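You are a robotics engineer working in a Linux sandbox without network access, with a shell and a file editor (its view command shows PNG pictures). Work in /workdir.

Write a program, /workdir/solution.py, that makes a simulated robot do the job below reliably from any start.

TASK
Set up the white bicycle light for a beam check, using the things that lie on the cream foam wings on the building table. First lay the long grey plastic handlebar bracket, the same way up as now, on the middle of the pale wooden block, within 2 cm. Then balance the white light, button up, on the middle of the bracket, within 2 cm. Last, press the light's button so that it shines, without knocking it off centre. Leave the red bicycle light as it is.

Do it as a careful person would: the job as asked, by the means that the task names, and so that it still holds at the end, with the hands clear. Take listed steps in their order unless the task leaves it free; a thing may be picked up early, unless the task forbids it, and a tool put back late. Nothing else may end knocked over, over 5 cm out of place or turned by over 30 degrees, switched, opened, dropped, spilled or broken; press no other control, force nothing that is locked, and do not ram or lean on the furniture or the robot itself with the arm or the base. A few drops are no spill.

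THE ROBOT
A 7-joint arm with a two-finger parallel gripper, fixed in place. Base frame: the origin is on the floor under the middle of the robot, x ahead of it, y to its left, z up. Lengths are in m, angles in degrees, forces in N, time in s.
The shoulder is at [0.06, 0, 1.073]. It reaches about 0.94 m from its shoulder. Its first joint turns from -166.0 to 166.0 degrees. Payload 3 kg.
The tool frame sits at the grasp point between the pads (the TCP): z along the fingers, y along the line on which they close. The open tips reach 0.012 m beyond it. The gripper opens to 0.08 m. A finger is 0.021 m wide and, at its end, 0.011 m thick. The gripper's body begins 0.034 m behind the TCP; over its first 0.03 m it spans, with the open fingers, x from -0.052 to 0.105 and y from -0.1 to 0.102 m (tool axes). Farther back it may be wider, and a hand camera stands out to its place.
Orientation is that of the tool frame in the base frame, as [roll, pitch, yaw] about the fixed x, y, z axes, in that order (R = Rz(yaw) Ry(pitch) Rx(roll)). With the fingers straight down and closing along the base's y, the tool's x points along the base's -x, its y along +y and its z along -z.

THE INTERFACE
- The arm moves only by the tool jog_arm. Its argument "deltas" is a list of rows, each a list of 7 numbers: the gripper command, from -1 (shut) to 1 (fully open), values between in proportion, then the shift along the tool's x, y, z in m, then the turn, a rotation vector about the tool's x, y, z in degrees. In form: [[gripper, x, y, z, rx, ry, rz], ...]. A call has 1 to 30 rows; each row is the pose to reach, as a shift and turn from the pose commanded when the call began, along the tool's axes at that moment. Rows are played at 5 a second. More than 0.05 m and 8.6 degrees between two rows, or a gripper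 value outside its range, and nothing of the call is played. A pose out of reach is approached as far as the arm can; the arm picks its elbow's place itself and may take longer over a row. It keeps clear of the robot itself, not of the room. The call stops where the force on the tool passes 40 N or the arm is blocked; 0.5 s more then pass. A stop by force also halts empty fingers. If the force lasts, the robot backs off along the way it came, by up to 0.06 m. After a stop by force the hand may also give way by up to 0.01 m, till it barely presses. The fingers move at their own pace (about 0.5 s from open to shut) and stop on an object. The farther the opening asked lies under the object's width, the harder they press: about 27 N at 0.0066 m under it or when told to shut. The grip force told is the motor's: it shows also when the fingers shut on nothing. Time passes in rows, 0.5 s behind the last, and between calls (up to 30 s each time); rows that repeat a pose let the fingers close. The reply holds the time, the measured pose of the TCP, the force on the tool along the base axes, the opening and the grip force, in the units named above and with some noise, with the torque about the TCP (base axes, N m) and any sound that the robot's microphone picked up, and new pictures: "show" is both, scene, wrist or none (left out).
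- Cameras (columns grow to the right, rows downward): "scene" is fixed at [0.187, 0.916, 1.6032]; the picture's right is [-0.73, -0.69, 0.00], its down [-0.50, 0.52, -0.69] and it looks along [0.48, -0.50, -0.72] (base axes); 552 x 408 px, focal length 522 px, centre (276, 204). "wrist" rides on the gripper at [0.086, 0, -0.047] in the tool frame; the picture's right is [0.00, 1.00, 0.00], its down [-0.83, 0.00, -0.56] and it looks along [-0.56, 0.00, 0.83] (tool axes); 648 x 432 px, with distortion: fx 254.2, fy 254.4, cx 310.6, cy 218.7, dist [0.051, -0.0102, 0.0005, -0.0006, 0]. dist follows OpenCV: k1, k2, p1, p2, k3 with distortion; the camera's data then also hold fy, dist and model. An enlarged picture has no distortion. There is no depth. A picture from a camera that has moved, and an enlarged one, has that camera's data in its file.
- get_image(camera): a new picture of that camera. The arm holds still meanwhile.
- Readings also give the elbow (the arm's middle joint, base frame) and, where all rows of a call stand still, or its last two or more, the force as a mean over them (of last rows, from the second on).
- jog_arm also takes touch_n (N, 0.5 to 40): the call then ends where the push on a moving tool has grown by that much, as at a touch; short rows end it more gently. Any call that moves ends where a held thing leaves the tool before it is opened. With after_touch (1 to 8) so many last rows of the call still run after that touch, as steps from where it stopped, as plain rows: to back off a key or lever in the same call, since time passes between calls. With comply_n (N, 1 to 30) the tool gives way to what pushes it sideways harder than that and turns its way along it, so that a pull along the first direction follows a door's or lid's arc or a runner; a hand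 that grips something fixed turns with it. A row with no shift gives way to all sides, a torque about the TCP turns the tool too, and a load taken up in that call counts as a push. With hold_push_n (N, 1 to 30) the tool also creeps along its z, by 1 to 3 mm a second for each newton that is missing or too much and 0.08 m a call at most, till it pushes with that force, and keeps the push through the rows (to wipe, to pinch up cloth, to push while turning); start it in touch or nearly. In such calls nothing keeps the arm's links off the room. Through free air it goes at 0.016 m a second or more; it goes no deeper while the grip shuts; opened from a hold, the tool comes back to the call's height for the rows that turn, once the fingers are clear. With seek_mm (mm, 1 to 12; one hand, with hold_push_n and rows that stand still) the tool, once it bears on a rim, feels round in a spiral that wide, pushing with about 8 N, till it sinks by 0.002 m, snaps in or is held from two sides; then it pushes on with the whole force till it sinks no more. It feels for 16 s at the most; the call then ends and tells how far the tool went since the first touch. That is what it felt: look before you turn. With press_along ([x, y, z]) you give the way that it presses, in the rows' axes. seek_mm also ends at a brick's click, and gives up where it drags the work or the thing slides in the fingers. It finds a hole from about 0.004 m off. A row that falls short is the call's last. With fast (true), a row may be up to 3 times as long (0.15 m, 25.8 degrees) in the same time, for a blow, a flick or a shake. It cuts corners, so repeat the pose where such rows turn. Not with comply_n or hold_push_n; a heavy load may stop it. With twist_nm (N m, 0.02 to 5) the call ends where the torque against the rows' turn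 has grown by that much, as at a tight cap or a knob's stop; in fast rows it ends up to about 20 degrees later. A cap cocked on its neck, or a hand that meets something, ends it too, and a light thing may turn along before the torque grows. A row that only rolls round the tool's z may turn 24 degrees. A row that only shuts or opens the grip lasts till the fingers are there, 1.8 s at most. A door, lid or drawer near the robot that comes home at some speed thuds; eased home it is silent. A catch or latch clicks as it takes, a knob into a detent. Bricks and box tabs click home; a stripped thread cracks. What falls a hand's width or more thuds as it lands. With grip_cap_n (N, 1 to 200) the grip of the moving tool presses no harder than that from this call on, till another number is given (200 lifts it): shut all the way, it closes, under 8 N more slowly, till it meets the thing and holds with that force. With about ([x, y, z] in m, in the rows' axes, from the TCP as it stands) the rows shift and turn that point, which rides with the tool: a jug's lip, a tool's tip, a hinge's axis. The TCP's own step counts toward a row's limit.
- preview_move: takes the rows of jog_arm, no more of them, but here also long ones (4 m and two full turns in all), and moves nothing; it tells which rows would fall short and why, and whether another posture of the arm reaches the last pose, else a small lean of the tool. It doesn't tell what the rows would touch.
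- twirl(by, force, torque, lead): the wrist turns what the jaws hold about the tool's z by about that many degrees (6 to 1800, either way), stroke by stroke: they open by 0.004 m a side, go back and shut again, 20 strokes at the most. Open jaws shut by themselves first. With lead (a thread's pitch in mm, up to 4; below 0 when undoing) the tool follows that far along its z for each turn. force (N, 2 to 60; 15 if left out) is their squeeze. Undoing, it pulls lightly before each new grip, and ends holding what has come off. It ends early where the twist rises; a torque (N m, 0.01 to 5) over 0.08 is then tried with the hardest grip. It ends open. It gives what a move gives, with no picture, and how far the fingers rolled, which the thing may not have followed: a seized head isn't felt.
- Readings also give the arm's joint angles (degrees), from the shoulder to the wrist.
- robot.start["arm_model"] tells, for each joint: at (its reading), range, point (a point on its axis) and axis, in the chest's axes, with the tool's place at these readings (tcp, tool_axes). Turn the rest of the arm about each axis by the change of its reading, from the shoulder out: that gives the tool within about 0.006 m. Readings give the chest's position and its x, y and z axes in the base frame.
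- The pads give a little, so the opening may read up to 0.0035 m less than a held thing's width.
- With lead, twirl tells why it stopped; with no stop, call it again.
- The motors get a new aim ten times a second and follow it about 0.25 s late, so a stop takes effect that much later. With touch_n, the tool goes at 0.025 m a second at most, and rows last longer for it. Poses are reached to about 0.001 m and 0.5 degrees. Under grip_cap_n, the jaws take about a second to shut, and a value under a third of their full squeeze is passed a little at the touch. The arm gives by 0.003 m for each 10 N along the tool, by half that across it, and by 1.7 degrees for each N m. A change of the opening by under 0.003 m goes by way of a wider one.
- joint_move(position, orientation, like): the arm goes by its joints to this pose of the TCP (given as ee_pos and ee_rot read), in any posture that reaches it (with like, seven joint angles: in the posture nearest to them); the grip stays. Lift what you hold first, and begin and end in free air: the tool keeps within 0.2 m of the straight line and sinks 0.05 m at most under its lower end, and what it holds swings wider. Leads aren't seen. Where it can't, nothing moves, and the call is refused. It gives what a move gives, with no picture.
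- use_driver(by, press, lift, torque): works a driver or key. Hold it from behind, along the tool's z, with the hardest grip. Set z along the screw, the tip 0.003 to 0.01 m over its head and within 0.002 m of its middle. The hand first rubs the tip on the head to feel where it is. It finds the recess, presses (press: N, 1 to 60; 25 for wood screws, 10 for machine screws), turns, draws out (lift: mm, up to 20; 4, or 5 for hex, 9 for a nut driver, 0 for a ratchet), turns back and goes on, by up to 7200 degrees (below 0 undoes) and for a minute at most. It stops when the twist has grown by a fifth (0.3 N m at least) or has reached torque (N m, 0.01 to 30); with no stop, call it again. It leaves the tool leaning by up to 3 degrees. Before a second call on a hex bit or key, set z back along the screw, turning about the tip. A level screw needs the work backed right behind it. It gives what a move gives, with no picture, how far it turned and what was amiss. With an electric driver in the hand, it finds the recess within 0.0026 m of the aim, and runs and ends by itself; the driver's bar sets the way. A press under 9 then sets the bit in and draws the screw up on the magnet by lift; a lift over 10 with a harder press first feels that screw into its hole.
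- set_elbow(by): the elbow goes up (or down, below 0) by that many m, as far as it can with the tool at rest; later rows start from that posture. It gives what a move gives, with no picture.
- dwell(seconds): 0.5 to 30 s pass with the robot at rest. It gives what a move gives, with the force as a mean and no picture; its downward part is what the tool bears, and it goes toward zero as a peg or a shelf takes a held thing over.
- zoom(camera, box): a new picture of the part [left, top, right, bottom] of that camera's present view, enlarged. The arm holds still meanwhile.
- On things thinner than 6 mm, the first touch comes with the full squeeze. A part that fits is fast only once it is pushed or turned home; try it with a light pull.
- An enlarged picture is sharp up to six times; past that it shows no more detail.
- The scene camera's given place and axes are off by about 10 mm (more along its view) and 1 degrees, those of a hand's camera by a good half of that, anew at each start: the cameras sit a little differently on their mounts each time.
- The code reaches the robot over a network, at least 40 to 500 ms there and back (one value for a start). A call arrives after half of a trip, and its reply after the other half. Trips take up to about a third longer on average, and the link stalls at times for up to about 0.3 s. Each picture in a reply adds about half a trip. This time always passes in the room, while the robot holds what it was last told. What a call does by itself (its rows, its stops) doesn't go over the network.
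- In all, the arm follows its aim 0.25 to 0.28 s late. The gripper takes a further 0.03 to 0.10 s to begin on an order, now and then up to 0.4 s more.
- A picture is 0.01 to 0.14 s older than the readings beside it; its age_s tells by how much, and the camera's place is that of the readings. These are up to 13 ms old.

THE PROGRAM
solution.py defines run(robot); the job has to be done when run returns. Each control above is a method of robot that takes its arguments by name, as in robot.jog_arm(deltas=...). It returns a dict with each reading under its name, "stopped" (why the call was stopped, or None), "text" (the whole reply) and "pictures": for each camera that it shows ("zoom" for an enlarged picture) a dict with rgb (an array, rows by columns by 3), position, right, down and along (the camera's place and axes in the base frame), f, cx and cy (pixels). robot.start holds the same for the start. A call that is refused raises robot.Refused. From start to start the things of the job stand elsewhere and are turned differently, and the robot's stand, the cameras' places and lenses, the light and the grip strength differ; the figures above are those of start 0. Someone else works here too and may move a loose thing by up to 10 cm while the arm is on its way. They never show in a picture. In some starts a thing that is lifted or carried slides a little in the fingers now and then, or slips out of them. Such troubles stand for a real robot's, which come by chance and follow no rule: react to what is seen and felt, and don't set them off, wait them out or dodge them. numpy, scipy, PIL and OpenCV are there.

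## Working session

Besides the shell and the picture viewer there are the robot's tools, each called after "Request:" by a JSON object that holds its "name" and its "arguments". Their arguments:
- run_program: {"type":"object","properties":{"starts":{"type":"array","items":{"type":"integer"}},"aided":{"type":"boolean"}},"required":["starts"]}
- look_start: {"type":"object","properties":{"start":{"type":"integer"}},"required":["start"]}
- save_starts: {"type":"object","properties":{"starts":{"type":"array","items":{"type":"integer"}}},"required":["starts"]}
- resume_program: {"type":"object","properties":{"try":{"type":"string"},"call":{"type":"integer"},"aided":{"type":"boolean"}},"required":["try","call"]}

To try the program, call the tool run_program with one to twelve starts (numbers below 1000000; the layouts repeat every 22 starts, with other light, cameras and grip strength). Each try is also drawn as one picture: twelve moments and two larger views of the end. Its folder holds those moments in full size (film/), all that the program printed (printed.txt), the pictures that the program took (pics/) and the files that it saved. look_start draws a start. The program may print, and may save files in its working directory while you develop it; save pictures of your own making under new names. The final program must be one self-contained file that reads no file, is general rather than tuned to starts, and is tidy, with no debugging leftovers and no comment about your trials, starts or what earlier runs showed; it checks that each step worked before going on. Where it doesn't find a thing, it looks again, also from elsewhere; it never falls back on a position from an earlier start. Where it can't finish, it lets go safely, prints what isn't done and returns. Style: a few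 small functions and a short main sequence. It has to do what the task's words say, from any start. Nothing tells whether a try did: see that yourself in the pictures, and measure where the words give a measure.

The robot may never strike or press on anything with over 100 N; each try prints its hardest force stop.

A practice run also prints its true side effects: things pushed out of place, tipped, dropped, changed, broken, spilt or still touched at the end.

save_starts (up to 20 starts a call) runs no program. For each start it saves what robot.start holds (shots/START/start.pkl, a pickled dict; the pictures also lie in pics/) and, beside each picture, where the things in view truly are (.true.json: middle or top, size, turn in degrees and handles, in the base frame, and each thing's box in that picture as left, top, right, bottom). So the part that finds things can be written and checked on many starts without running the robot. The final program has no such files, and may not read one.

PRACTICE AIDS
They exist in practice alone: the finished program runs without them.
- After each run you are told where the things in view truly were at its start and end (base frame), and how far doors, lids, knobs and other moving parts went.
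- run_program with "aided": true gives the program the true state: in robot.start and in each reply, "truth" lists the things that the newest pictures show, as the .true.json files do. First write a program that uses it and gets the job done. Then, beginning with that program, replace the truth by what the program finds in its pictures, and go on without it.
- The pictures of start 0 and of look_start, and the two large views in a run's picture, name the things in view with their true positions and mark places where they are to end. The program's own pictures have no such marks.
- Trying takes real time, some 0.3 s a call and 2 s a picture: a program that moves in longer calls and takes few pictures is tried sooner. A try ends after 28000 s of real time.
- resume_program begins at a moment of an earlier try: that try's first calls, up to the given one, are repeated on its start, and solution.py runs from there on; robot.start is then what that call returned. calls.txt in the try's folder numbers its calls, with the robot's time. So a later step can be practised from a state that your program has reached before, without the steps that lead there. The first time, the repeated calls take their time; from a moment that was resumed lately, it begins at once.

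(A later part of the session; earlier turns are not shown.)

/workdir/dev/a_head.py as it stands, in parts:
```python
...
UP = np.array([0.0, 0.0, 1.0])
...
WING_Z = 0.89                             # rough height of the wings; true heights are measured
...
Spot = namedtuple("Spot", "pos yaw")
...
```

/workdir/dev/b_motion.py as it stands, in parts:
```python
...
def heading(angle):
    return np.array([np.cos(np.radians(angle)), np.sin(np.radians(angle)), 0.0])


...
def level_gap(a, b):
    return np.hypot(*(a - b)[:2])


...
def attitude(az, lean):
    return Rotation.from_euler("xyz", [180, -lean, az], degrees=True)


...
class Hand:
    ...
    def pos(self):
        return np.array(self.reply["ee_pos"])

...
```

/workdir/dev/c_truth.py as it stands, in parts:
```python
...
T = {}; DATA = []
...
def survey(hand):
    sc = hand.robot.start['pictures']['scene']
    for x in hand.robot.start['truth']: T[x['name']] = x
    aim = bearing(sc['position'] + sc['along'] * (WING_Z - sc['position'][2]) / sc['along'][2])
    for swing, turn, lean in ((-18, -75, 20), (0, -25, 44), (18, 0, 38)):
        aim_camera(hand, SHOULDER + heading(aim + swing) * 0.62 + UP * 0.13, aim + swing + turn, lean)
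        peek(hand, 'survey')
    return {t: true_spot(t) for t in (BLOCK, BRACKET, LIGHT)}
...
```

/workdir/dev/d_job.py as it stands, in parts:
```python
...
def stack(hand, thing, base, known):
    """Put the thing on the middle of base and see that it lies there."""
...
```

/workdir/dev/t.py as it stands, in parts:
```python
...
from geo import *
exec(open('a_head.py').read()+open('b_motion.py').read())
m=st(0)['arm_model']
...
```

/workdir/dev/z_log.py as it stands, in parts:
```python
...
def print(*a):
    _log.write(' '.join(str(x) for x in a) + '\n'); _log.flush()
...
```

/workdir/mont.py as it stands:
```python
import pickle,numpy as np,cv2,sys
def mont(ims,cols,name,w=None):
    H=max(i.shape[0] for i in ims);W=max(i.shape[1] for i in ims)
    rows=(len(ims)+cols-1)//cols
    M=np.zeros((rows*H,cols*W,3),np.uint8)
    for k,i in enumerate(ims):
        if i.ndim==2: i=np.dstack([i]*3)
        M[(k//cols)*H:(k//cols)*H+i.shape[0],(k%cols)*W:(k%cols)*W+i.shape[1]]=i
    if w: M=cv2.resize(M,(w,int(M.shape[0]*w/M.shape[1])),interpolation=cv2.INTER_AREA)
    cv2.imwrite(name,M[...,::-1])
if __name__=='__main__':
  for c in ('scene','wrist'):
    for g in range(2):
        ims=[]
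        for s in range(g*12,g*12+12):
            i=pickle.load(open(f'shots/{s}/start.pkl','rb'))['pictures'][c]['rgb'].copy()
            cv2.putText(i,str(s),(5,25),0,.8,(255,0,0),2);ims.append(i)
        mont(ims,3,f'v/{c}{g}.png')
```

```bash
cd /workdir && cat > dev/p_view.py <<'E'

# ---------------------------------------------------------------- pictures

def tones(rgb):
    """Brightness, warmth and greenness, in a form that exposure and colour cast only shift."""
    red, green, blue = np.moveaxis(np.log(np.float32(rgb) + 40), -1, 0)
    return np.dstack([(red + green + blue) / 3, 1.5 * (red - blue), 1.5 * (2 * green - red - blue)])


class View:
    """A picture from the hand camera, with the fingers and what they hold masked out."""

    def __init__(self, picture, hand):
        self.picture, self.hand = picture, hand
        self.lens = np.array([[picture["f"], 0, picture["cx"]],
                              [0, picture.get("fy", picture["f"]), picture["cy"]], [0, 0, 1]])
        self.dist = np.array(picture.get("dist", np.zeros(5)), float)
        self.tones = tones(picture["rgb"])
        self.clear = np.ones(self.tones.shape[:2], np.float32)
        half = hand.width / 2
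        hulls = [[(x, side * (half + y), z) for x in (-0.013, 0.013) for y, z in
                  ((-0.003, 0.015), (0.014, 0.015), (0.032, -0.03), (-0.003, -0.03))] for side in (-1, 1)]
        if hand.holding:
            hulls.append(list(product((-0.05, 0.045), (-0.02, 0.02), (-0.01, 0.018))))
        for hull in hulls:
            pixels = self.project(hand.pos + attitude(hand.az, hand.lean).apply(hull))
            cv2.fillConvexPoly(self.clear, cv2.convexHull(np.int32(pixels)), 0)

    def camera(self, mount=None):
        """The camera's place and its axes (rows), corrected for how it sits on its mount."""
        mount = self.hand.mount if mount is None else mount
        axes = np.array([self.picture[name] for name in ("right", "down", "along")])
        return (self.picture["position"] + mount[:3] @ axes,
                Rotation.from_rotvec(mount[3:]).as_matrix() @ axes)

    def project(self, points):
        eye, axes = self.camera()
        local = (points - eye) @ axes.T
        flat = np.clip(local[..., :2] / np.maximum(local[..., 2:], 1e-3), -2, 2)
        square = np.sum(flat ** 2, -1, keepdims=True)
        flat *= 1 + self.dist[0] * square + self.dist[1] * square ** 2
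        return np.float32(flat * np.diag(self.lens)[:2] + self.lens[:2, 2])

    def sample(self, points):
        """The tones at a grid of points in space, and which of the points are in sight."""
        pixels = self.project(points)
        return (cv2.remap(self.tones, pixels, None, cv2.INTER_LINEAR, borderMode=cv2.BORDER_REPLICATE),
                cv2.remap(self.clear, pixels, None, cv2.INTER_LINEAR) > 0.99)


def look(hand):
    return View(hand.robot.get_image(camera="wrist")["pictures"]["wrist"], hand)


def calibrate(hand, views):
    """Find how the camera sits on its mount: sight lines to one feature must meet."""
    sift, features, pairs = cv2.SIFT_create(3000, contrastThreshold=0.015), [], []
    for view in views:
        keys, codes = sift.detectAndCompute(view.picture["rgb"], np.uint8(view.clear))
        flat = cv2.undistortPoints(np.array([key.pt for key in keys]), view.lens, view.dist)[:, 0]
        features.append((view, np.c_[flat, np.ones(len(flat))], codes))
    for (one, rays1, codes1), (two, rays2, codes2) in combinations(features, 2):
        good = [m for m, n in cv2.BFMatcher().knnMatch(codes1, codes2, k=2) if m.distance < 0.75 * n.distance]
        pairs.append((one, rays1[[m.queryIdx for m in good]], two, rays2[[m.trainIdx for m in good]]))

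    def misses(mount):
        angles = []
        for one, rays1, two, rays2 in pairs:
            (eye1, axes1), (eye2, axes2) = one.camera(mount), two.camera(mount)
            normal1, normal2 = np.cross(eye2 - eye1, rays1 @ axes1), np.cross(eye2 - eye1, rays2 @ axes2)
            scale = np.sqrt(np.sum(normal1 ** 2 + normal2 ** 2, 1))
            angles.append(np.sum(normal1 * (rays2 @ axes2), 1) / scale)
        return np.concatenate(angles)

    spread = np.repeat([0.005, 0.01], 3)
    for noise in (0.015, 0.005, 0.002):
        fit = least_squares(lambda x: np.r_[misses(x * spread) / noise, x / 2], hand.mount / spread, loss="cauchy")
        hand.mount = fit.x * spread
    return misses(hand.mount), fit
E
cat > dev/off.py <<'E'
import pickle, sys, glob, time
sys.path.insert(0,'/workdir')
def build(*names):
    g={}
    exec(''.join(open('/workdir/dev/'+n+'.py').read() for n in names), g); return g
def load(run):
    out=[]
    with open(run+'/data.pkl','rb') as f:
        while True:
            try: out.append(pickle.load(f))
            except EOFError: return out
class FakeHand:
    def __init__(s):
        import numpy as np; s.mount=np.zeros(6); s.holding=False
    def at(s,d):
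        import numpy as np
        s.pos=np.array(d['ee_pos']); s.az=d['ee_rot'][2]; s.lean=-d['ee_rot'][1]; s.width=d['width']; s.holding=0.02<s.width<0.037; return s
def tru(d,name): return next((t for t in d['truth'] if t['name']==name),None)
RUNS=sorted(r for r in glob.glob('/workdir/runs/0[1-9]*') if glob.glob(r+'/data.pkl') and r.split('/')[-1]>='011')
E
cat > dev/t1.py <<'E'
from off import *
globals().update(build('a_head','b_motion','p_view'))
np.set_printoptions(precision=1,suppress=True,linewidth=150)
for r in RUNS:
    D=load(r); h=FakeHand()
    V=[View(d['pic'],h.at(d)) for d in D]
    t=time.time(); m,fit=calibrate(h,V[:3]); t=time.time()-t
    sd=np.sqrt(np.diag(np.linalg.inv(fit.jac.T@fit.jac)))*np.repeat([5,10],3)
    print(r[-11:],len(m),(abs(m)<0.004).sum(),'%.1fs'%t,h.mount*1e3,'sd',sd)
    idx=[0,1,2]+[i for i,d in enumerate(D) if d['tag'].startswith(('over','check'))][:6]
    m,fit=calibrate(h,[V[i] for i in idx]); print('     more  ',len(m),(abs(m)<0.004).sum(),h.mount*1e3)
print({k:v for k,v in D[0]['pic'].items() if k!='rgb'})
from mont import mont
D=load(RUNS[-3]); h=FakeHand(); ims=[]
for d in [D[0],D[1],D[2]]+[d for d in D if d['tag'].startswith('check')][:3]:
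    v=View(d['pic'],h.at(d)); i=d['pic']['rgb'].copy(); e=cv2.Canny(np.uint8(v.clear*255),50,100)>0; i[e]=(255,0,0); ims.append(i)
mont(ims,3,'/workdir/v/m.png',480)
E
cd dev && python3 t1.py
```

```text
011_start12 197 85 1.0s [ -0.7   2.3   3.7   6.2 -12.9  -1.2] sd [2.5 1.2 4.6 2.6 1.4 9.5]
     more   1637 517 [ -2.6   3.   10.2   5.4 -12.2   8.4]
013_start10 136 42 0.7s [-2.5  0.1 13.1  5.1  0.6  5.3] sd [ 3.3  2.6  6.8  4.   3.6 10.8]
     more   1743 769 [-0.6  1.6  9.8  0.8 -1.4 -4.5]
013_start16 94 37 0.6s [-8.1 -1.1 15.9 14.  -1.5 20.7] sd [ 3.6  2.   7.2  5.4  3.3 11.6]
     more   1120 268 [ 0.8  4.3  3.  -1.7  4.5 -4.8]
013_start17 141 55 0.5s [ 0.1 -9.  -5.   6.9  8.6  6.5] sd [2.9 1.4 5.6 3.1 1.5 9.2]
     more   1364 465 [ 0.8 -8.4 -3.3  5.  11.1  8.8]
013_start19 125 33 0.7s [-7.2  5.8 -5.6 -3.8 -6.3 17. ] sd [ 4.1  1.9 11.7  4.3  2.4 12.3]
     more   1551 496 [ -4.    4.6 -13.   -0.6  -6.7   4.2]
/013_start6 134 60 0.6s [  1.4  -1.6  -5.7 -15.8  -6.   -0.4] sd [3.  1.8 7.2 3.6 1.8 8.8]
     more   931 279 [  0.6  -1.8  -6.8 -16.6  -5.7   2.2]
/013_start7 211 59 0.6s [ -0.4 -18.4  -0.4  10.6   8.7   8. ] sd [ 6.1  4.4  7.5  6.6  2.6 15. ]
     more   1598 477 [ 0.3  3.7  8.2 -2.3  4.4  3. ]
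{'position': array([0.7, 0.1, 1.2]), 'right': array([-0.9, -0.4,  0. ]), 'down': array([-0.4,  0.9,  0.2]), 'along': array([-0.1,  0.2, -1. ]), 'f': 254.2, 'cx': 310.6, 'cy': 218.7, 'fy': 254.4, 'dist': array([ 0.1, -0. ,  0. , -0. ,  0. ]), 'model': 'radial', 'age_s': 0.034}
```

View /workdir/v/m.png

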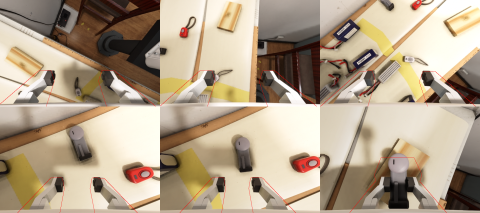

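```bash
cd /workdir/dev && cat ../mont.py; cat > t2.py <<'E'
from off import *
globals().update(build('a_head','b_motion','p_view'))
from mont import mont
ims=[]
for r in RUNS[:6]:
    D=load(r); h=FakeHand()
    d=[d for d in D if d['tag'].startswith('over h')][0]
    v=View(d['pic'],h.at(d)); i=d['pic']['rgb']
    i=cv2.resize(i[280:400,130:490],None,fx=2,fy=2,interpolation=cv2.INTER_CUBIC)
    P=np.array([(x,s*(0.04+y),0.012) for s in(-1,1) for x in (-.0105,.0105) for y in (0,0.011)])
    for u in v.project(h.pos+attitude(h.az,h.lean).apply(P)): cv2.circle(i,tuple(np.int32((u-[130,280])*2+.5).tolist()),2,(255,0,0),-1)
    ims.append(i)
mont(ims,2,'/workdir/v/m.png',None)
E
python3 t2.py
```

```text
import pickle,numpy as np,cv2,sys
def mont(ims,cols,name,w=None):
    H=max(i.shape[0] for i in ims);W=max(i.shape[1] for i in ims)
    rows=(len(ims)+cols-1)//cols
    M=np.zeros((rows*H,cols*W,3),np.uint8)
    for k,i in enumerate(ims):
        if i.ndim==2: i=np.dstack([i]*3)
        M[(k//cols)*H:(k//cols)*H+i.shape[0],(k%cols)*W:(k%cols)*W+i.shape[1]]=i
    if w: M=cv2.resize(M,(w,int(M.shape[0]*w/M.shape[1])),interpolation=cv2.INTER_AREA)
    cv2.imwrite(name,M[...,::-1])
if __name__=='__main__':
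  for c in ('scene','wrist'):
    for g in range(2):
        ims=[]
        for s in range(g*12,g*12+12):
            i=pickle.load(open(f'shots/{s}/start.pkl','rb'))['pictures'][c]['rgb'].copy()
            cv2.putText(i,str(s),(5,25),0,.8,(255,0,0),2);ims.append(i)
        mont(ims,3,f'v/{c}{g}.png')
```

View /workdir/v/m.png

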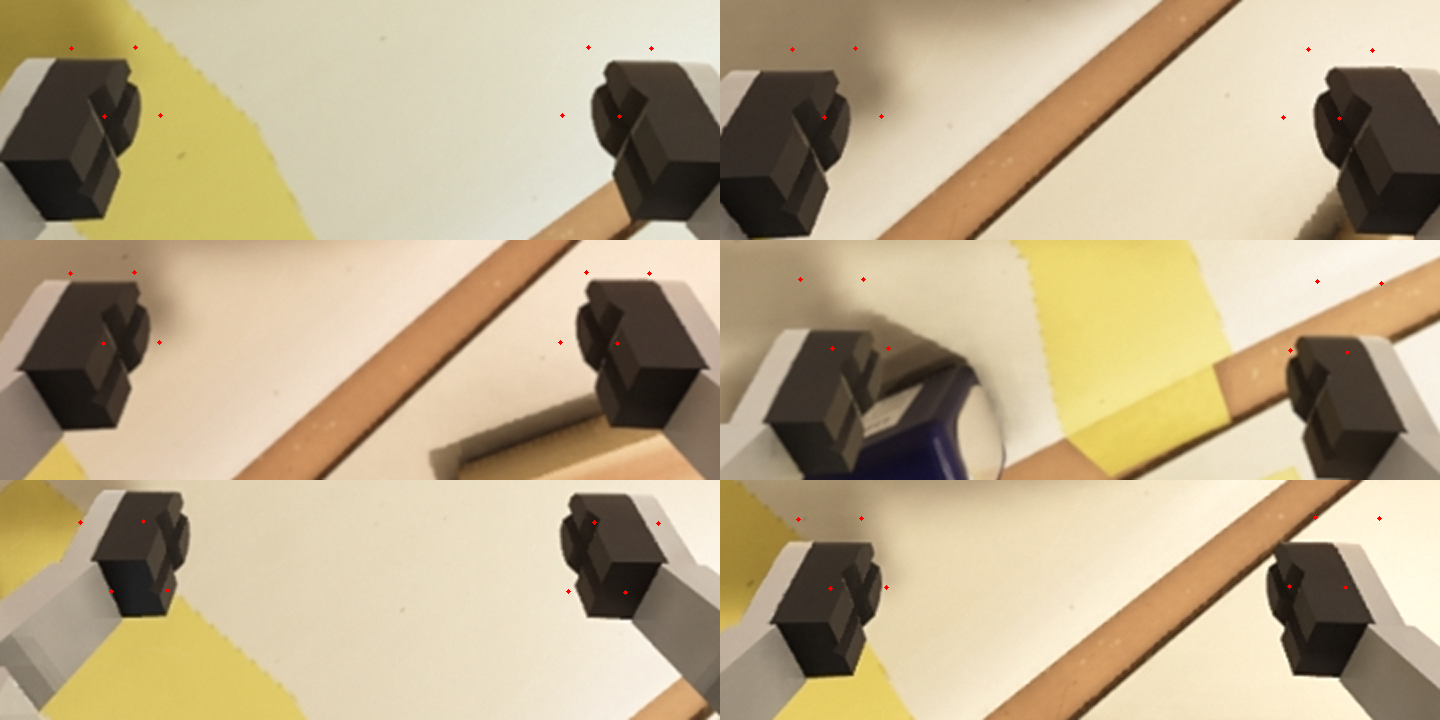

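```bash
cd /workdir/dev && cat > t3.py <<'E'
from off import *
globals().update(build('a_head','b_motion','p_view'))
from mont import mont
import os
def grid(c,yaw,hx,hy,res):
    x,y=np.meshgrid(np.arange(-hx,hx+1e-9,res),np.arange(-hy,hy+1e-9,res))
    return c+x[...,None]*heading(yaw)+y[...,None]*heading(yaw+90)
M=pickle.load(open('mounts.pkl','rb')) if os.path.exists('mounts.pkl') else {}
rows=[]
for r in RUNS:
    D=load(r); h=FakeHand()
    V=[View(d['pic'],h.at(d)) for d in D]
    if r not in M:
        idx=[0,1,2]+[i for i,d in enumerate(D) if d['tag'].startswith(('over','check'))][:9]
        calibrate(h,[V[i] for i in idx]); M[r]=h.mount
    h.mount=M[r]; row=[]
    for name,ht,hx,hy,res in (('white bicycle light',.017,.045,.024,.0003),('handlebar bracket',.022,.06,.032,.0004),('spruce block',.018,.105,.056,.0007)):
        ii=[i for i,d in enumerate(D) if d['tag']=='side '+name and tru(d,name)]
        if not ii: row.append(np.zeros((161,301,3),np.uint8)); continue
        i=ii[0]-1; t=tru(D[i],name)
        G=grid(np.array(t['centre'])+UP*ht/2,t['yaw'],hx,hy,res)
        im=cv2.remap(D[i]['pic']['rgb'],V[i].project(G),None,cv2.INTER_CUBIC); im=cv2.resize(im,(301,161))
        im[80,::6]=(0,255,0); im[::6,150]=(0,255,0); row.append(im)
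    rows+=row
pickle.dump(M,open('mounts.pkl','wb'))
mont(rows,3,'/workdir/v/m.png')
E
python3 t3.py
```

```text
(no output)
```

View /workdir/v/m.png

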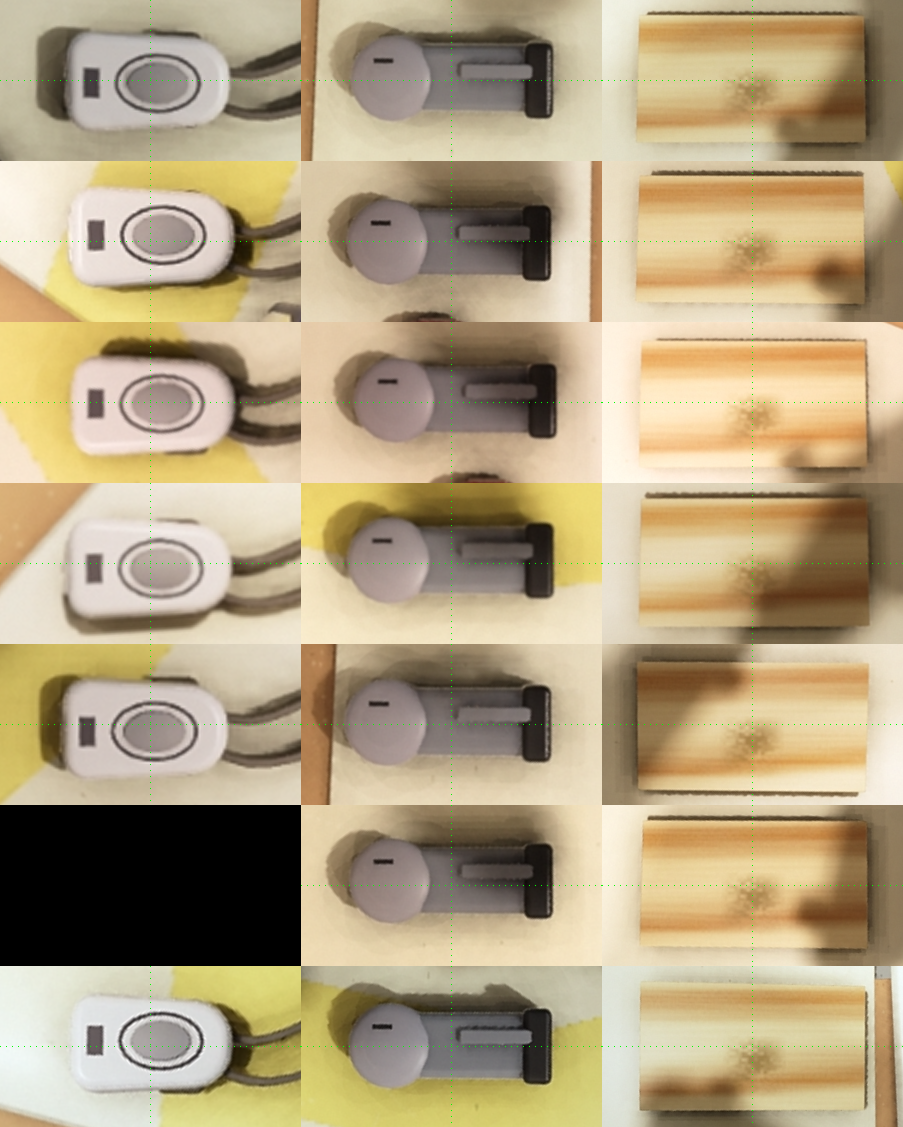

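```bash
cd /workdir/dev && cat > t4.py <<'E'
from off import *
globals().update(build('a_head','b_motion','p_view'))
np.set_printoptions(precision=1,suppress=True,linewidth=150)
M=pickle.load(open('mounts.pkl','rb'))
def pads(grey,guess):
    out=[]
    for u,v in np.int32(guess):
        w=grey[v-60:v+60,u-60:u+60]
        n,lab,stats,cen=cv2.connectedComponentsWithStats(cv2.morphologyEx(np.uint8(w<0.42*np.percentile(w,90)),cv2.MORPH_OPEN,np.ones((5,5))))
        k=1+np.argmax(stats[1:,4]); out.append([*(cen[k]+[u-60,v-60]),stats[k,4]])
    return np.array(out)
obs=[]
for r in RUNS:
    D=load(r)
    for wsel in (0.08,0.047):
        ii=[i for i,d in enumerate(D) if abs(d['width']-wsel)<0.0012][:4 if wsel==0.08 else 6]
        if len(ii)<3: continue
        w=np.median([D[i]['width'] for i in ii]); ii=[i for i in ii if abs(D[i]['width']-w)<0.0005]
        h=FakeHand(); v=View(D[ii[0]]['pic'],h.at(D[ii[0]]))
        grey=np.max([D[i]['pic']['rgb'].max(2) for i in ii],0)
        R=attitude(h.az,h.lean); R=Rotation.from_euler('xyz',D[ii[0]]['ee_rot'],degrees=True)
        g=v.project(h.pos+R.apply([[0,s*(w/2+.005),0.002] for s in (-1,1)]))
        p=pads(grey,g); print(r[-9:],round(w,3),len(ii),(p[:,:2]-g).ravel(),p[:,2])
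        h.mount=M[r]; obs.append((v,h,h.pos.copy(),R,w,p[:,:2]))
def res(x): return np.concatenate([(v.project(pos+R.apply([[x[0]/1e3,s*(w/2+x[1]/1e3),x[2]/1e3] for s in (-1,1)])).astype(float)-p).ravel() for v,h,pos,R,w,p in obs])
f=least_squares(res,[0,5,2],diff_step=1e-2,x_scale=1,jac=lambda x:np.array([(res(x+e*.1)-res(x-e*.1))/.2 for e in np.eye(3)]).T,loss='soft_l1'); print(f.x); print(res(f.x).reshape(-1,4))
E
python3 t4.py
```

```text
1_start12 0.08 4 [-9.3 12.   7.7 11.4] [2339. 2450.]
3_start10 0.08 4 [-18.2  20.1   6.6  18.6] [2621. 2611.]
3_start10 0.046 6 [-10.8   5.9  12.8   6.2] [3498. 3670.]
3_start16 0.08 4 [ 0.3 -9.4  5.5 -3.7] [2690. 2074.]
3_start16 0.046 4 [-4.8 -6.8  0.8 -7.6] [2600. 2722.]
3_start17 0.08 4 [11.6 19.9 -5.5 29.1] [1266. 1711.]
3_start17 0.048 5 [-0.6 16.  -5.6 18.8] [2333. 2476.]
3_start19 0.08 4 [ 21.8 -26.1 -11.5 -19.1] [1773. 1492.]
3_start19 0.046 6 [ 13.1 -26.2  -5.9 -27.1] [1429. 1921.]
13_start6 0.08 4 [ 16.4  -8.6 -19.6   3.2] [1330. 1279.]
13_start6 0.046 5 [ 5.  -2.7 -6.7 -2.6] [2163. 2008.]
13_start7 0.08 4 [-4.8 10.   4.8 11.9] [2216. 2347.]
13_start7 0.046 6 [-6.8 -4.1  7.3 -3.5] [2889. 3125.]
[-9.8  8.3  7.3]
[[  3.4  -7.7   2.8  -6.3]
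 [  8.6  -9.7   5.2  -9.7]
 [  1.8   4.3  -1.4   2.9]
 [ -1.    5.5  -4.5  -0.8]
 [  0.4   3.1   2.6   3.5]
 [ -1.6  -6.4  -2.4 -11.8]
 [  3.   -1.9   2.7  -2.4]
 [  5.5   1.4  -1.5  -5.2]
 [  3.    1.7   2.9   2.8]
 [ -7.4  11.2   4.5  -0.9]
 [ -3.5   5.   -0.4   4.7]
 [  0.3  -7.5   3.   -7.6]
 [  1.    6.6   1.4   7.2]]
```

```bash
cd /workdir/dev && cat > t5.py <<'E'
from off import *
globals().update(build('a_head','b_motion','p_view'))
np.set_printoptions(precision=1,suppress=True,linewidth=150)
def at(m): return (m[:3]+Rotation.from_rotvec(m[3:]).as_matrix().T@[0,0,.165]-[0,0,.165])*1e3
M={}
for r in RUNS:
    D=load(r); h=FakeHand()
    V=[View(d['pic'],h.at(d)) for d in D]
    idx=[0,1,2]+[i for i,d in enumerate(D) if d['tag'].startswith(('over','check','before'))][:13]
    calibrate(h,[V[i] for i in idx]); best=M[r]=h.mount
    o=[]
    for n in (3,4,6,9):
        h.mount=np.zeros(6); t=time.time(); m,fit=calibrate(h,V[:n]); o.append('%s %.1fs'%(at(h.mount)-at(best),time.time()-t))
    print(r[-9:],at(best),'|',*o)
pickle.dump(M,open('mounts.pkl','wb'))
E
python3 t5.py
```

```text
1_start12 [-0.5  3.5  9.2] | [ 2.  -0.2 -5.5] 0.5s [-0.7 -0.3 -1.2] 0.9s [-0.1  0.1  0.5] 1.6s [-0.2  0.1  1.4] 4.2s
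3_start10 [ 0.   2.2 10.5] | [-2.7 -1.3  2.5] 0.7s [-1.  -1.3  0.7] 0.6s [-0.1 -0.   0.1] 1.6s [-0.1 -0.   0.2] 2.8s
3_start16 [-0.1  3.7  3.7] | [-7.7 -2.5 12.2] 0.6s [-1.  -0.8  0.5] 0.8s [-0.1 -0.1 -0.3] 1.0s [-0.1  0.2 -0.3] 2.1s
3_start17 [-1.2 -6.7 -2.9] | [-0.1 -1.1 -2.1] 0.4s [-0.9 -0.5  1.1] 0.5s [-0.7 -0.1  0.9] 1.2s [-0.9  0.1  1.2] 2.1s
3_start19 [ -3.2   5.  -13. ] | [-3.1  0.1  7.4] 0.6s [ 0.9 -0.1 -1.3] 0.8s [ 0.4 -0.   0.3] 1.2s [ 0.6 -0.2  0. ] 2.7s
13_start6 [ 1.5 -4.6 -6.9] | [0.9 0.3 1.1] 0.6s [-0.2  0.2  0.9] 0.8s [0.1 0.3 0.2] 1.2s [-0.3  0.   1.1] 2.6s
13_start7 [-0.7  2.8  7.2] | [ -1.  -19.4  -7.7] 0.7s [ 0.8 -1.3 -5.6] 1.0s [ 0.1 -0.6 -3.4] 1.6s [ 0.7 -1.4 -4.6] 3.1s
```

```bash
cd /workdir/dev && cat > p_things.py <<'E'

# A Thing has a size and a look from above, painted as patches on the wing's colour:
# (x, y, half length, half width, squareness, colour), lengths in mm. Grips and ends are
# places for the fingers: (distance along it, width, dislike).
Thing = namedtuple("Thing", "name length width height patches grips ends")
WING = (222, 212, 188)
BLOCK = Thing("wooden block", 0.16, 0.09, 0.018, (
    (0, 0, 80, 45, 30, (228, 198, 138)), (0, -35, 80, 8, 30, (215, 165, 98)),
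    (0, 27, 80, 6, 30, (213, 162, 95)), (0, 9, 13, 13, 2, (190, 155, 100))), (), ())
BRACKET = Thing("bracket", 0.085, 0.036, 0.022, (
    (4, 0, 30, 14, 30, (112, 102, 102)), (-24.5, 0, 17.5, 17.5, 2, (135, 120, 120)),
    (-27, -8.5, 4, 1, 30, (45, 38, 38)), (18, -4.5, 14, 2.5, 30, (120, 108, 106)),
    (35.5, 0, 5.5, 15.5, 8, (38, 32, 30))),
    ((0.007, 0.028, 0), (-0.0245, 0.036, 1.5)), ((0.036, 0.032, 0), (-0.0245, 0.036, 0)))
LIGHT = Thing("white light", 0.05, 0.031, 0.017, (
    (33, -4.5, 12, 2, 8, (95, 84, 68)), (33, 9, 12, 2, 8, (95, 84, 68)),
    (0, 0, 24.5, 15, 4, (218, 206, 204)), (3, 0, 13, 9, 2, (75, 66, 64)),
    (3, 0, 11.7, 7.7, 2, (218, 206, 204)), (3, 0, 9.5, 6, 2, (165, 153, 148)),
    (-17, 0, 2.3, 4.5, 8, (92, 83, 80))),
    ((0, 0.03, 0), (-0.007, 0.03, 0.5), (0.007, 0.03, 0.5)), ())
E
cat > p_match.py <<'E'


def grid(centre, half, pitch):
    """A level square of points around centre; columns run along x, rows along y."""
    steps = np.arange(-round(half / pitch), round(half / pitch) + 1) * pitch
    return centre + np.dstack([*np.meshgrid(steps, steps), np.zeros((len(steps),) * 2)])


def within(points, thing, spot, margin):
    """Which points lie over the thing's footprint, widened by margin."""
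    along, across = ((points - spot.pos) @ heading(spot.yaw + turn) for turn in (0, 90))
    return (abs(along) < thing.length / 2 + margin) & (abs(across) < thing.width / 2 + margin)


def detail(image, seen, blur):
    """An image without its slow changes, such as soft shadows; zero where it is not seen."""
    seen = np.float32(seen)[..., None]
    weight = cv2.GaussianBlur(seen, None, blur)[..., None] + 1e-3
    return (cv2.GaussianBlur(image, None, 0.6) - cv2.GaussianBlur(image * seen, None, blur) / weight) * seen


@cache
def portrait(thing, yaw, pitch):
    """The thing as seen from above at this heading, and the part of that picture that counts."""
    points = grid(np.zeros(3), thing.length * 0.75, pitch)
    fine = cv2.resize(points * 1000, None, fx=3, fy=3)
    x, y = fine @ heading(yaw), fine @ heading(yaw + 90)
    rgb = np.zeros_like(fine) + WING
    for middle_x, middle_y, half_x, half_y, power, colour in thing.patches:
        rgb[abs((x - middle_x) / half_x) ** power + abs((y - middle_y) / half_y) ** power < 1] = colour
    image = tones(cv2.resize(rgb, points.shape[:2], interpolation=cv2.INTER_AREA))
    counts = np.float32(within(points, thing, Spot(np.zeros(3), yaw), thing.width / 6))
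    return detail(image, np.ones_like(counts), thing.width / 4 / pitch) * counts[..., None], counts


def match(view, thing, centre, half, pitch, yaws, cover=()):
    """Likeness to the thing (up to 1), and its best heading, at level points around centre."""
    points = grid(centre, half + round(thing.length * 0.75 / pitch) * pitch, pitch)
    image, seen = view.sample(points)
    for other, spot in cover:
        seen &= ~within(points, other, spot, 0.003)
    image = detail(image, seen, thing.width / 4 / pitch)
    energy, scores = np.sum(image ** 2, -1), []
    for yaw in yaws:
        model, counts = portrait(thing, yaw % 360, pitch)
        power = np.sum(model ** 2, -1)
        shared, found, expected = (cv2.matchTemplate(a, b, cv2.TM_CCORR) for a, b in (
            (image, model), (energy, counts), (np.float32(seen), power)))
        scores.append(2 * shared / (found + np.maximum(expected, 0.6 * power.sum())))
    edge = len(model) // 2
    return points[edge:-edge, edge:-edge], np.max(scores, 0), np.array(yaws)[np.argmax(scores, 0)]


def peaks(points, scores, yaws, count):
    """The best few separate matches as (score, Spot)."""
    found = []
    for _ in range(count):
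        at = np.unravel_index(scores.argmax(), scores.shape)
        found.append((scores[at], Spot(points[at], int(yaws[at]))))
        scores = np.where(np.linalg.norm(points - points[at], axis=-1) < 0.04, -1, scores)
    return found
E
cat > t6.py <<'E'
from off import *
from functools import cache
G=build('a_head','b_motion'); G['cache']=cache
exec(''.join(open(n+'.py').read() for n in ('p_things','p_view','p_match')),G); globals().update(G)
np.set_printoptions(precision=1,suppress=True,linewidth=170)
NAME={BLOCK:'spruce block',BRACKET:'handlebar bracket',LIGHT:'white bicycle light'}
if __name__=='__main__':
  for r in RUNS:
    D=load(r); h=FakeHand(); V=[View(d['pic'],h.at(d)) for d in D[:3]]
    for th in (BLOCK,BRACKET,LIGHT):
        T=next(t for d in D for t in d['truth'] if t['name']==NAME[th]); c=np.array(T['centre']); t0=time.time(); o=[]
        for v in V:
            eye,ax=v.camera(); cen=eye+ax[2]*(WING_Z+th.height-eye[2])/ax[2][2]
            P=peaks(*match(v,th,cen,0.4,th.width/14,range(0,360,12)),3)
            good=[s for s,sp in P if level_gap(sp.pos,c)<0.03]; bad=[s for s,sp in P if level_gap(sp.pos,c)>=0.03]
            o.append('%.2f/%.2f'%(max(good,default=0),max(bad)))
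        print(r[-7:],th.name.ljust(12),*o,'%.1fs'%(time.time()-t0))
E
python3 t6.py
```

```text
start12 wooden block 0.00/0.62 0.58/0.62 0.00/0.53 1.0s
start12 bracket      0.62/0.67 0.00/0.73 0.56/0.52 4.9s
start12 white light  0.46/0.41 0.00/0.52 0.00/0.40 5.4s
start10 wooden block 0.64/0.58 0.77/0.54 0.51/0.52 1.0s
start10 bracket      0.00/0.60 0.00/0.66 0.00/0.65 5.5s
start10 white light  0.00/0.44 0.00/0.45 0.00/0.40 4.9s
start16 wooden block 0.59/0.50 0.75/0.55 0.61/0.64 0.9s
start16 bracket      0.00/0.60 0.62/0.56 0.00/0.69 6.4s
start16 white light  0.00/0.46 0.00/0.45 0.00/0.40 4.0s
start17 wooden block 0.54/0.60 0.72/0.67 0.68/0.57 0.6s
start17 bracket      0.00/0.64 0.57/0.64 0.00/0.78 3.3s
start17 white light  0.47/0.42 0.41/0.36 0.53/0.46 3.3s
start19 wooden block 0.73/0.54 0.71/0.57 0.63/0.55 0.6s
start19 bracket      0.00/0.77 0.00/0.84 0.61/0.64 4.0s
start19 white light  0.00/0.51 0.38/0.42 0.00/0.48 3.2s
_start6 wooden block 0.61/0.55 0.76/0.60 0.64/0.60 0.7s
_start6 bracket      0.00/0.61 0.67/0.61 0.00/0.77 3.7s
_start6 white light  0.44/0.51 0.45/0.42 0.00/0.40 4.5s
_start7 wooden block 0.00/0.41 0.53/0.54 0.58/0.58 0.9s
_start7 bracket      0.00/0.63 0.00/0.61 0.00/0.74 4.5s
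_start7 white light  0.00/0.42 0.44/0.44 0.00/0.40 4.6s
```

```bash
cd /workdir/dev && cat > t7.py <<'E'
from t6 import *
from mont import mont
M=pickle.load(open('mounts.pkl','rb'))
ims=[]
for r in (RUNS[1],RUNS[4]):
    D=load(r); h=FakeHand(); V=[View(d['pic'],h.at(d)) for d in D[:3]]; h.mount=M[r]
    T=[next(t for d in D for t in d['truth'] if t['name']==NAME[th])['centre'] for th in NAME]
    cen=np.mean(T,0); cen[2]=0.905
    for v in V:
        P=grid(cen,0.36,0.0018); im=cv2.remap(v.picture['rgb'],v.project(P),None,cv2.INTER_LINEAR); ims.append(im[::-1])
    t,s=V[1].sample(P); t=t-np.median(t[s],0)
    for k in range(3): ims.append(np.uint8(np.clip(t[::-1,:,k]*(100,200,300)[k]+128,0,255)))
mont(ims[:9],3,'/workdir/v/m.png')
E
python3 t7.py
```

```text
(no output)
```

View /workdir/v/m.png

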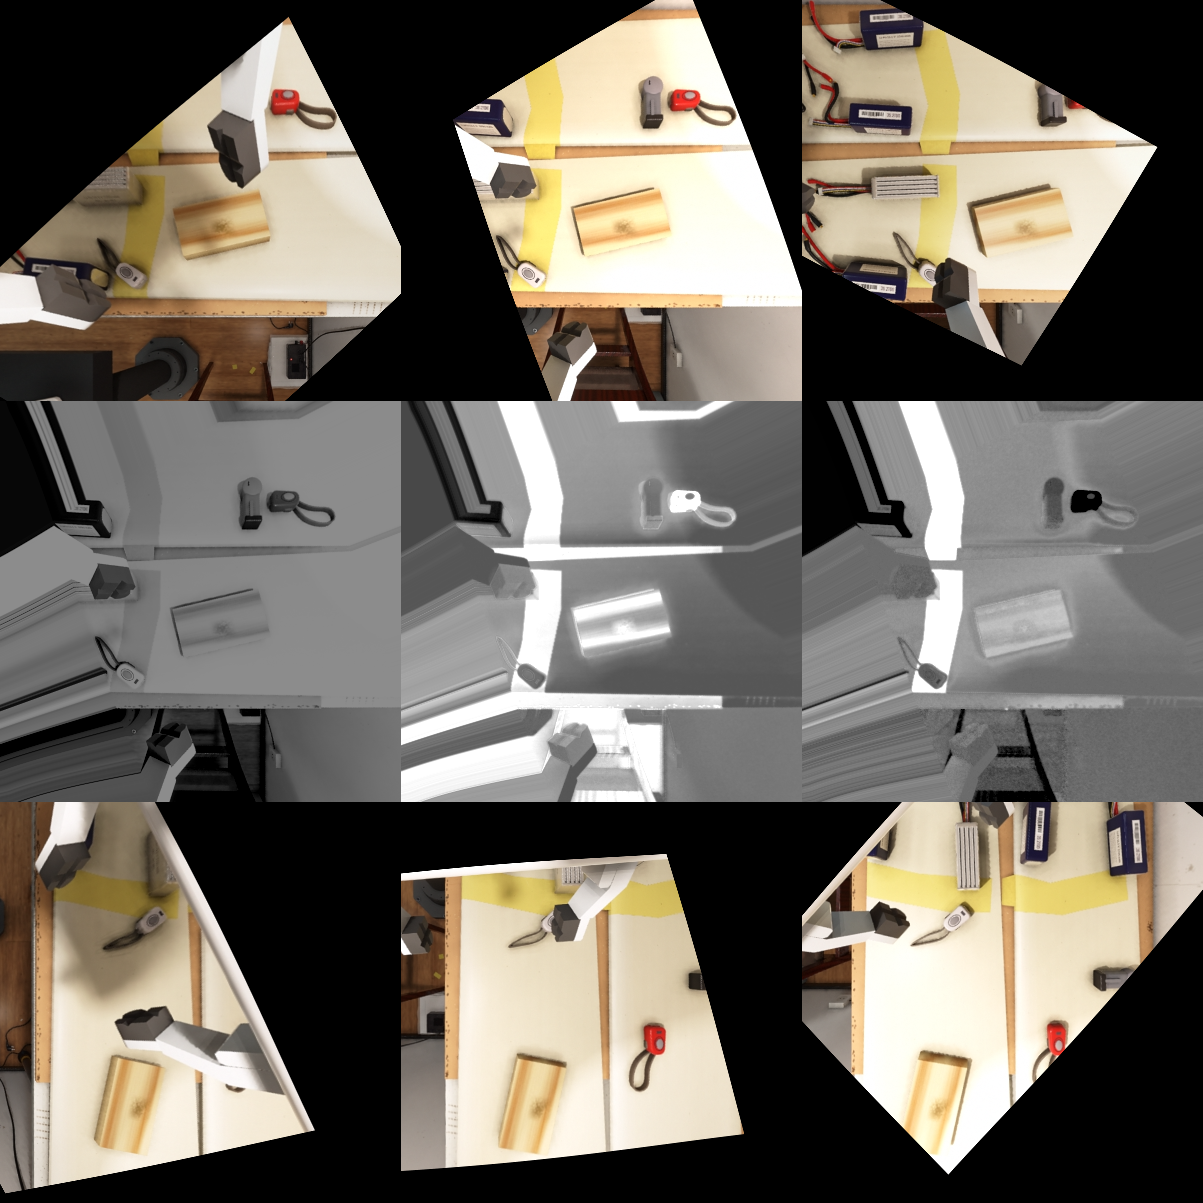

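```bash
cd /workdir/dev && cat > t8.py <<'E'
from t6 import *
from mont import mont
M=pickle.load(open('mounts.pkl','rb'))
np.set_printoptions(precision=2)
ims=[]
for th in NAME:
  acc=[];row=[]
  for r in RUNS:
    D=load(r); h=FakeHand(); V=[View(d['pic'],h.at(d)) for d in D]; h.mount=M[r]
    T=next(t for d in D for t in d['truth'] if t['name']==NAME[th]); c=np.array(T['centre'])+UP*th.height/2
    ii=[i for i,d in enumerate(D) if d['tag']=='side '+NAME[th]][:2]
    for i in ([ii[0]-1]+ii if ii else []):
        t=tru(D[i],NAME[th]); P=grid(np.zeros(3),th.length*.75,th.length/100)
        W=np.array(t['centre'])+UP*th.height/2+P[...,:1]*heading(t['yaw'])+P[...,1:2]*heading(t['yaw']+90)
        im,s=V[i].sample(W); out=~within(P,th,Spot(np.zeros(3),0),0.01)&s
        acc.append(im-np.median(im[out],0))
    bad=[]
    for v in V[:3]:
        eye,ax=v.camera(); cen=eye+ax[2]*(WING_Z+th.height-eye[2])/ax[2][2]
        bad+=[(s,sp,v) for s,sp in peaks(*match(v,th,cen,0.4,th.width/10,range(0,360,15)),2) if level_gap(sp.pos,c)>0.03]
    s,sp,v=max(bad,key=lambda e:e[0]); im=cv2.remap(v.picture['rgb'],v.project(grid(sp.pos,th.length,th.length/75)),None,cv2.INTER_LINEAR); cv2.putText(im,'%.2f'%s,(3,15),0,.5,(0,255,0),2); row.append(im)
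  A=np.median(acc,0); x,y=P[...,0]*1e3,P[...,1]*1e3; lab=np.full(x.shape,-1)
  for k,(mx,my,hx,hy,p,col) in enumerate(th.patches): lab[abs((x-mx)/hx)**p+abs((y-my)/hy)**p<1]=k
  w=tones(np.array([[WING]]))[0,0]
  def rgb(t):
      t=t+w; L,a,b=t[...,0],t[...,1]/1.5,t[...,2]/1.5; g=L+b/3; return np.exp(np.stack([L-b/6+a/2,g,L-b/6-a/2],-1))-40
  for k in range(len(th.patches)): print(th.name,k,np.int32(rgb(np.median(A[lab==k],0))),th.patches[k][-1])
  ims+=[np.uint8(np.clip(rgb(A),0,255))]+row
mont(ims,8,'/workdir/v/m.png')
E
python3 t8.py
```

```text
wooden block 0 [215 191 142] (228, 198, 138)
wooden block 1 [199 151  89] (215, 165, 98)
wooden block 2 [201 154  95] (213, 162, 95)
wooden block 3 [182 145  89] (190, 155, 100)
bracket 0 [121 115 116] (112, 102, 102)
bracket 1 [152 139 141] (135, 120, 120)
bracket 2 [95 85 85] (45, 38, 38)
bracket 3 [125 118 120] (120, 108, 106)
bracket 4 [44 39 36] (38, 32, 30)
white light 0 [134 120  99] (95, 84, 68)
white light 1 [112  98  82] (95, 84, 68)
white light 2 [215 207 207] (218, 206, 204)
white light 3 [193 183 185] (75, 66, 64)
white light 4 [173 163 164] (218, 206, 204)
white light 5 [169 159 160] (165, 153, 148)
white light 6 [110 100 105] (92, 83, 80)
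```

View /workdir/v/m.png

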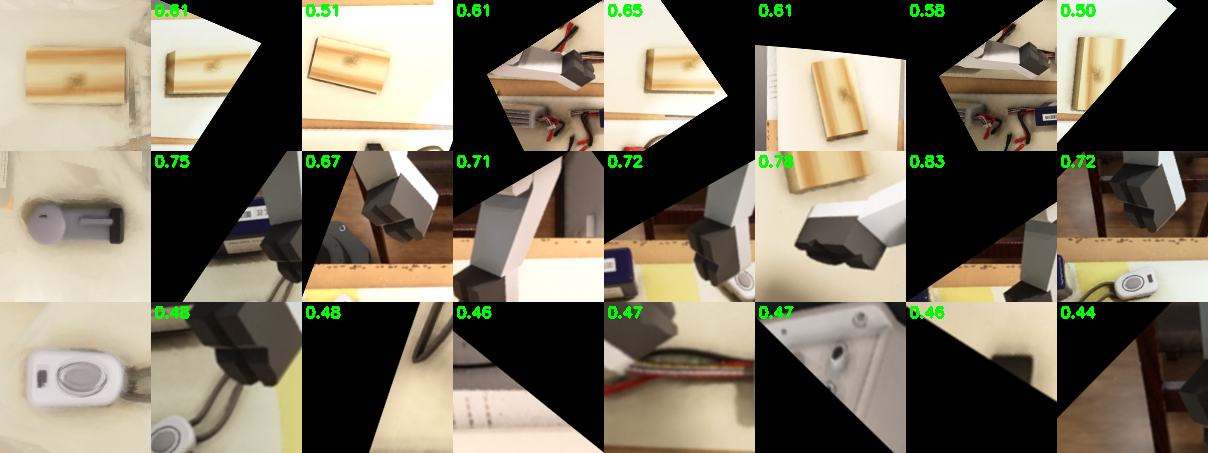

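```bash
cd /workdir/dev && cat > t9.py <<'E'
from t6 import *
from mont import mont
M=pickle.load(open('mounts.pkl','rb'))
ims=[]
for r in (RUNS[0],RUNS[2],RUNS[3]):
    D=load(r); h=FakeHand(); V=[View(d['pic'],h.at(d)) for d in D]; h.mount=M[r]
    k=[i for i,d in enumerate(D) if d['tag']=='before'][0]
    for i in (k,k+1,k+2,k+3):
        t=tru(D[i],NAME[LIGHT]); u,v=np.int32(V[i].project(np.array(t['centre'])-heading(t['yaw'])*0.015))
        im=np.pad(D[i]['pic']['rgb'],((70,70),(70,70),(0,0)))[v:v+140,u:u+140]; ims.append(cv2.resize(im,None,fx=2,fy=2,interpolation=cv2.INTER_CUBIC))
mont(ims,4,'/workdir/v/m.png')
E
python3 t9.py
```

```text
(no output)
```

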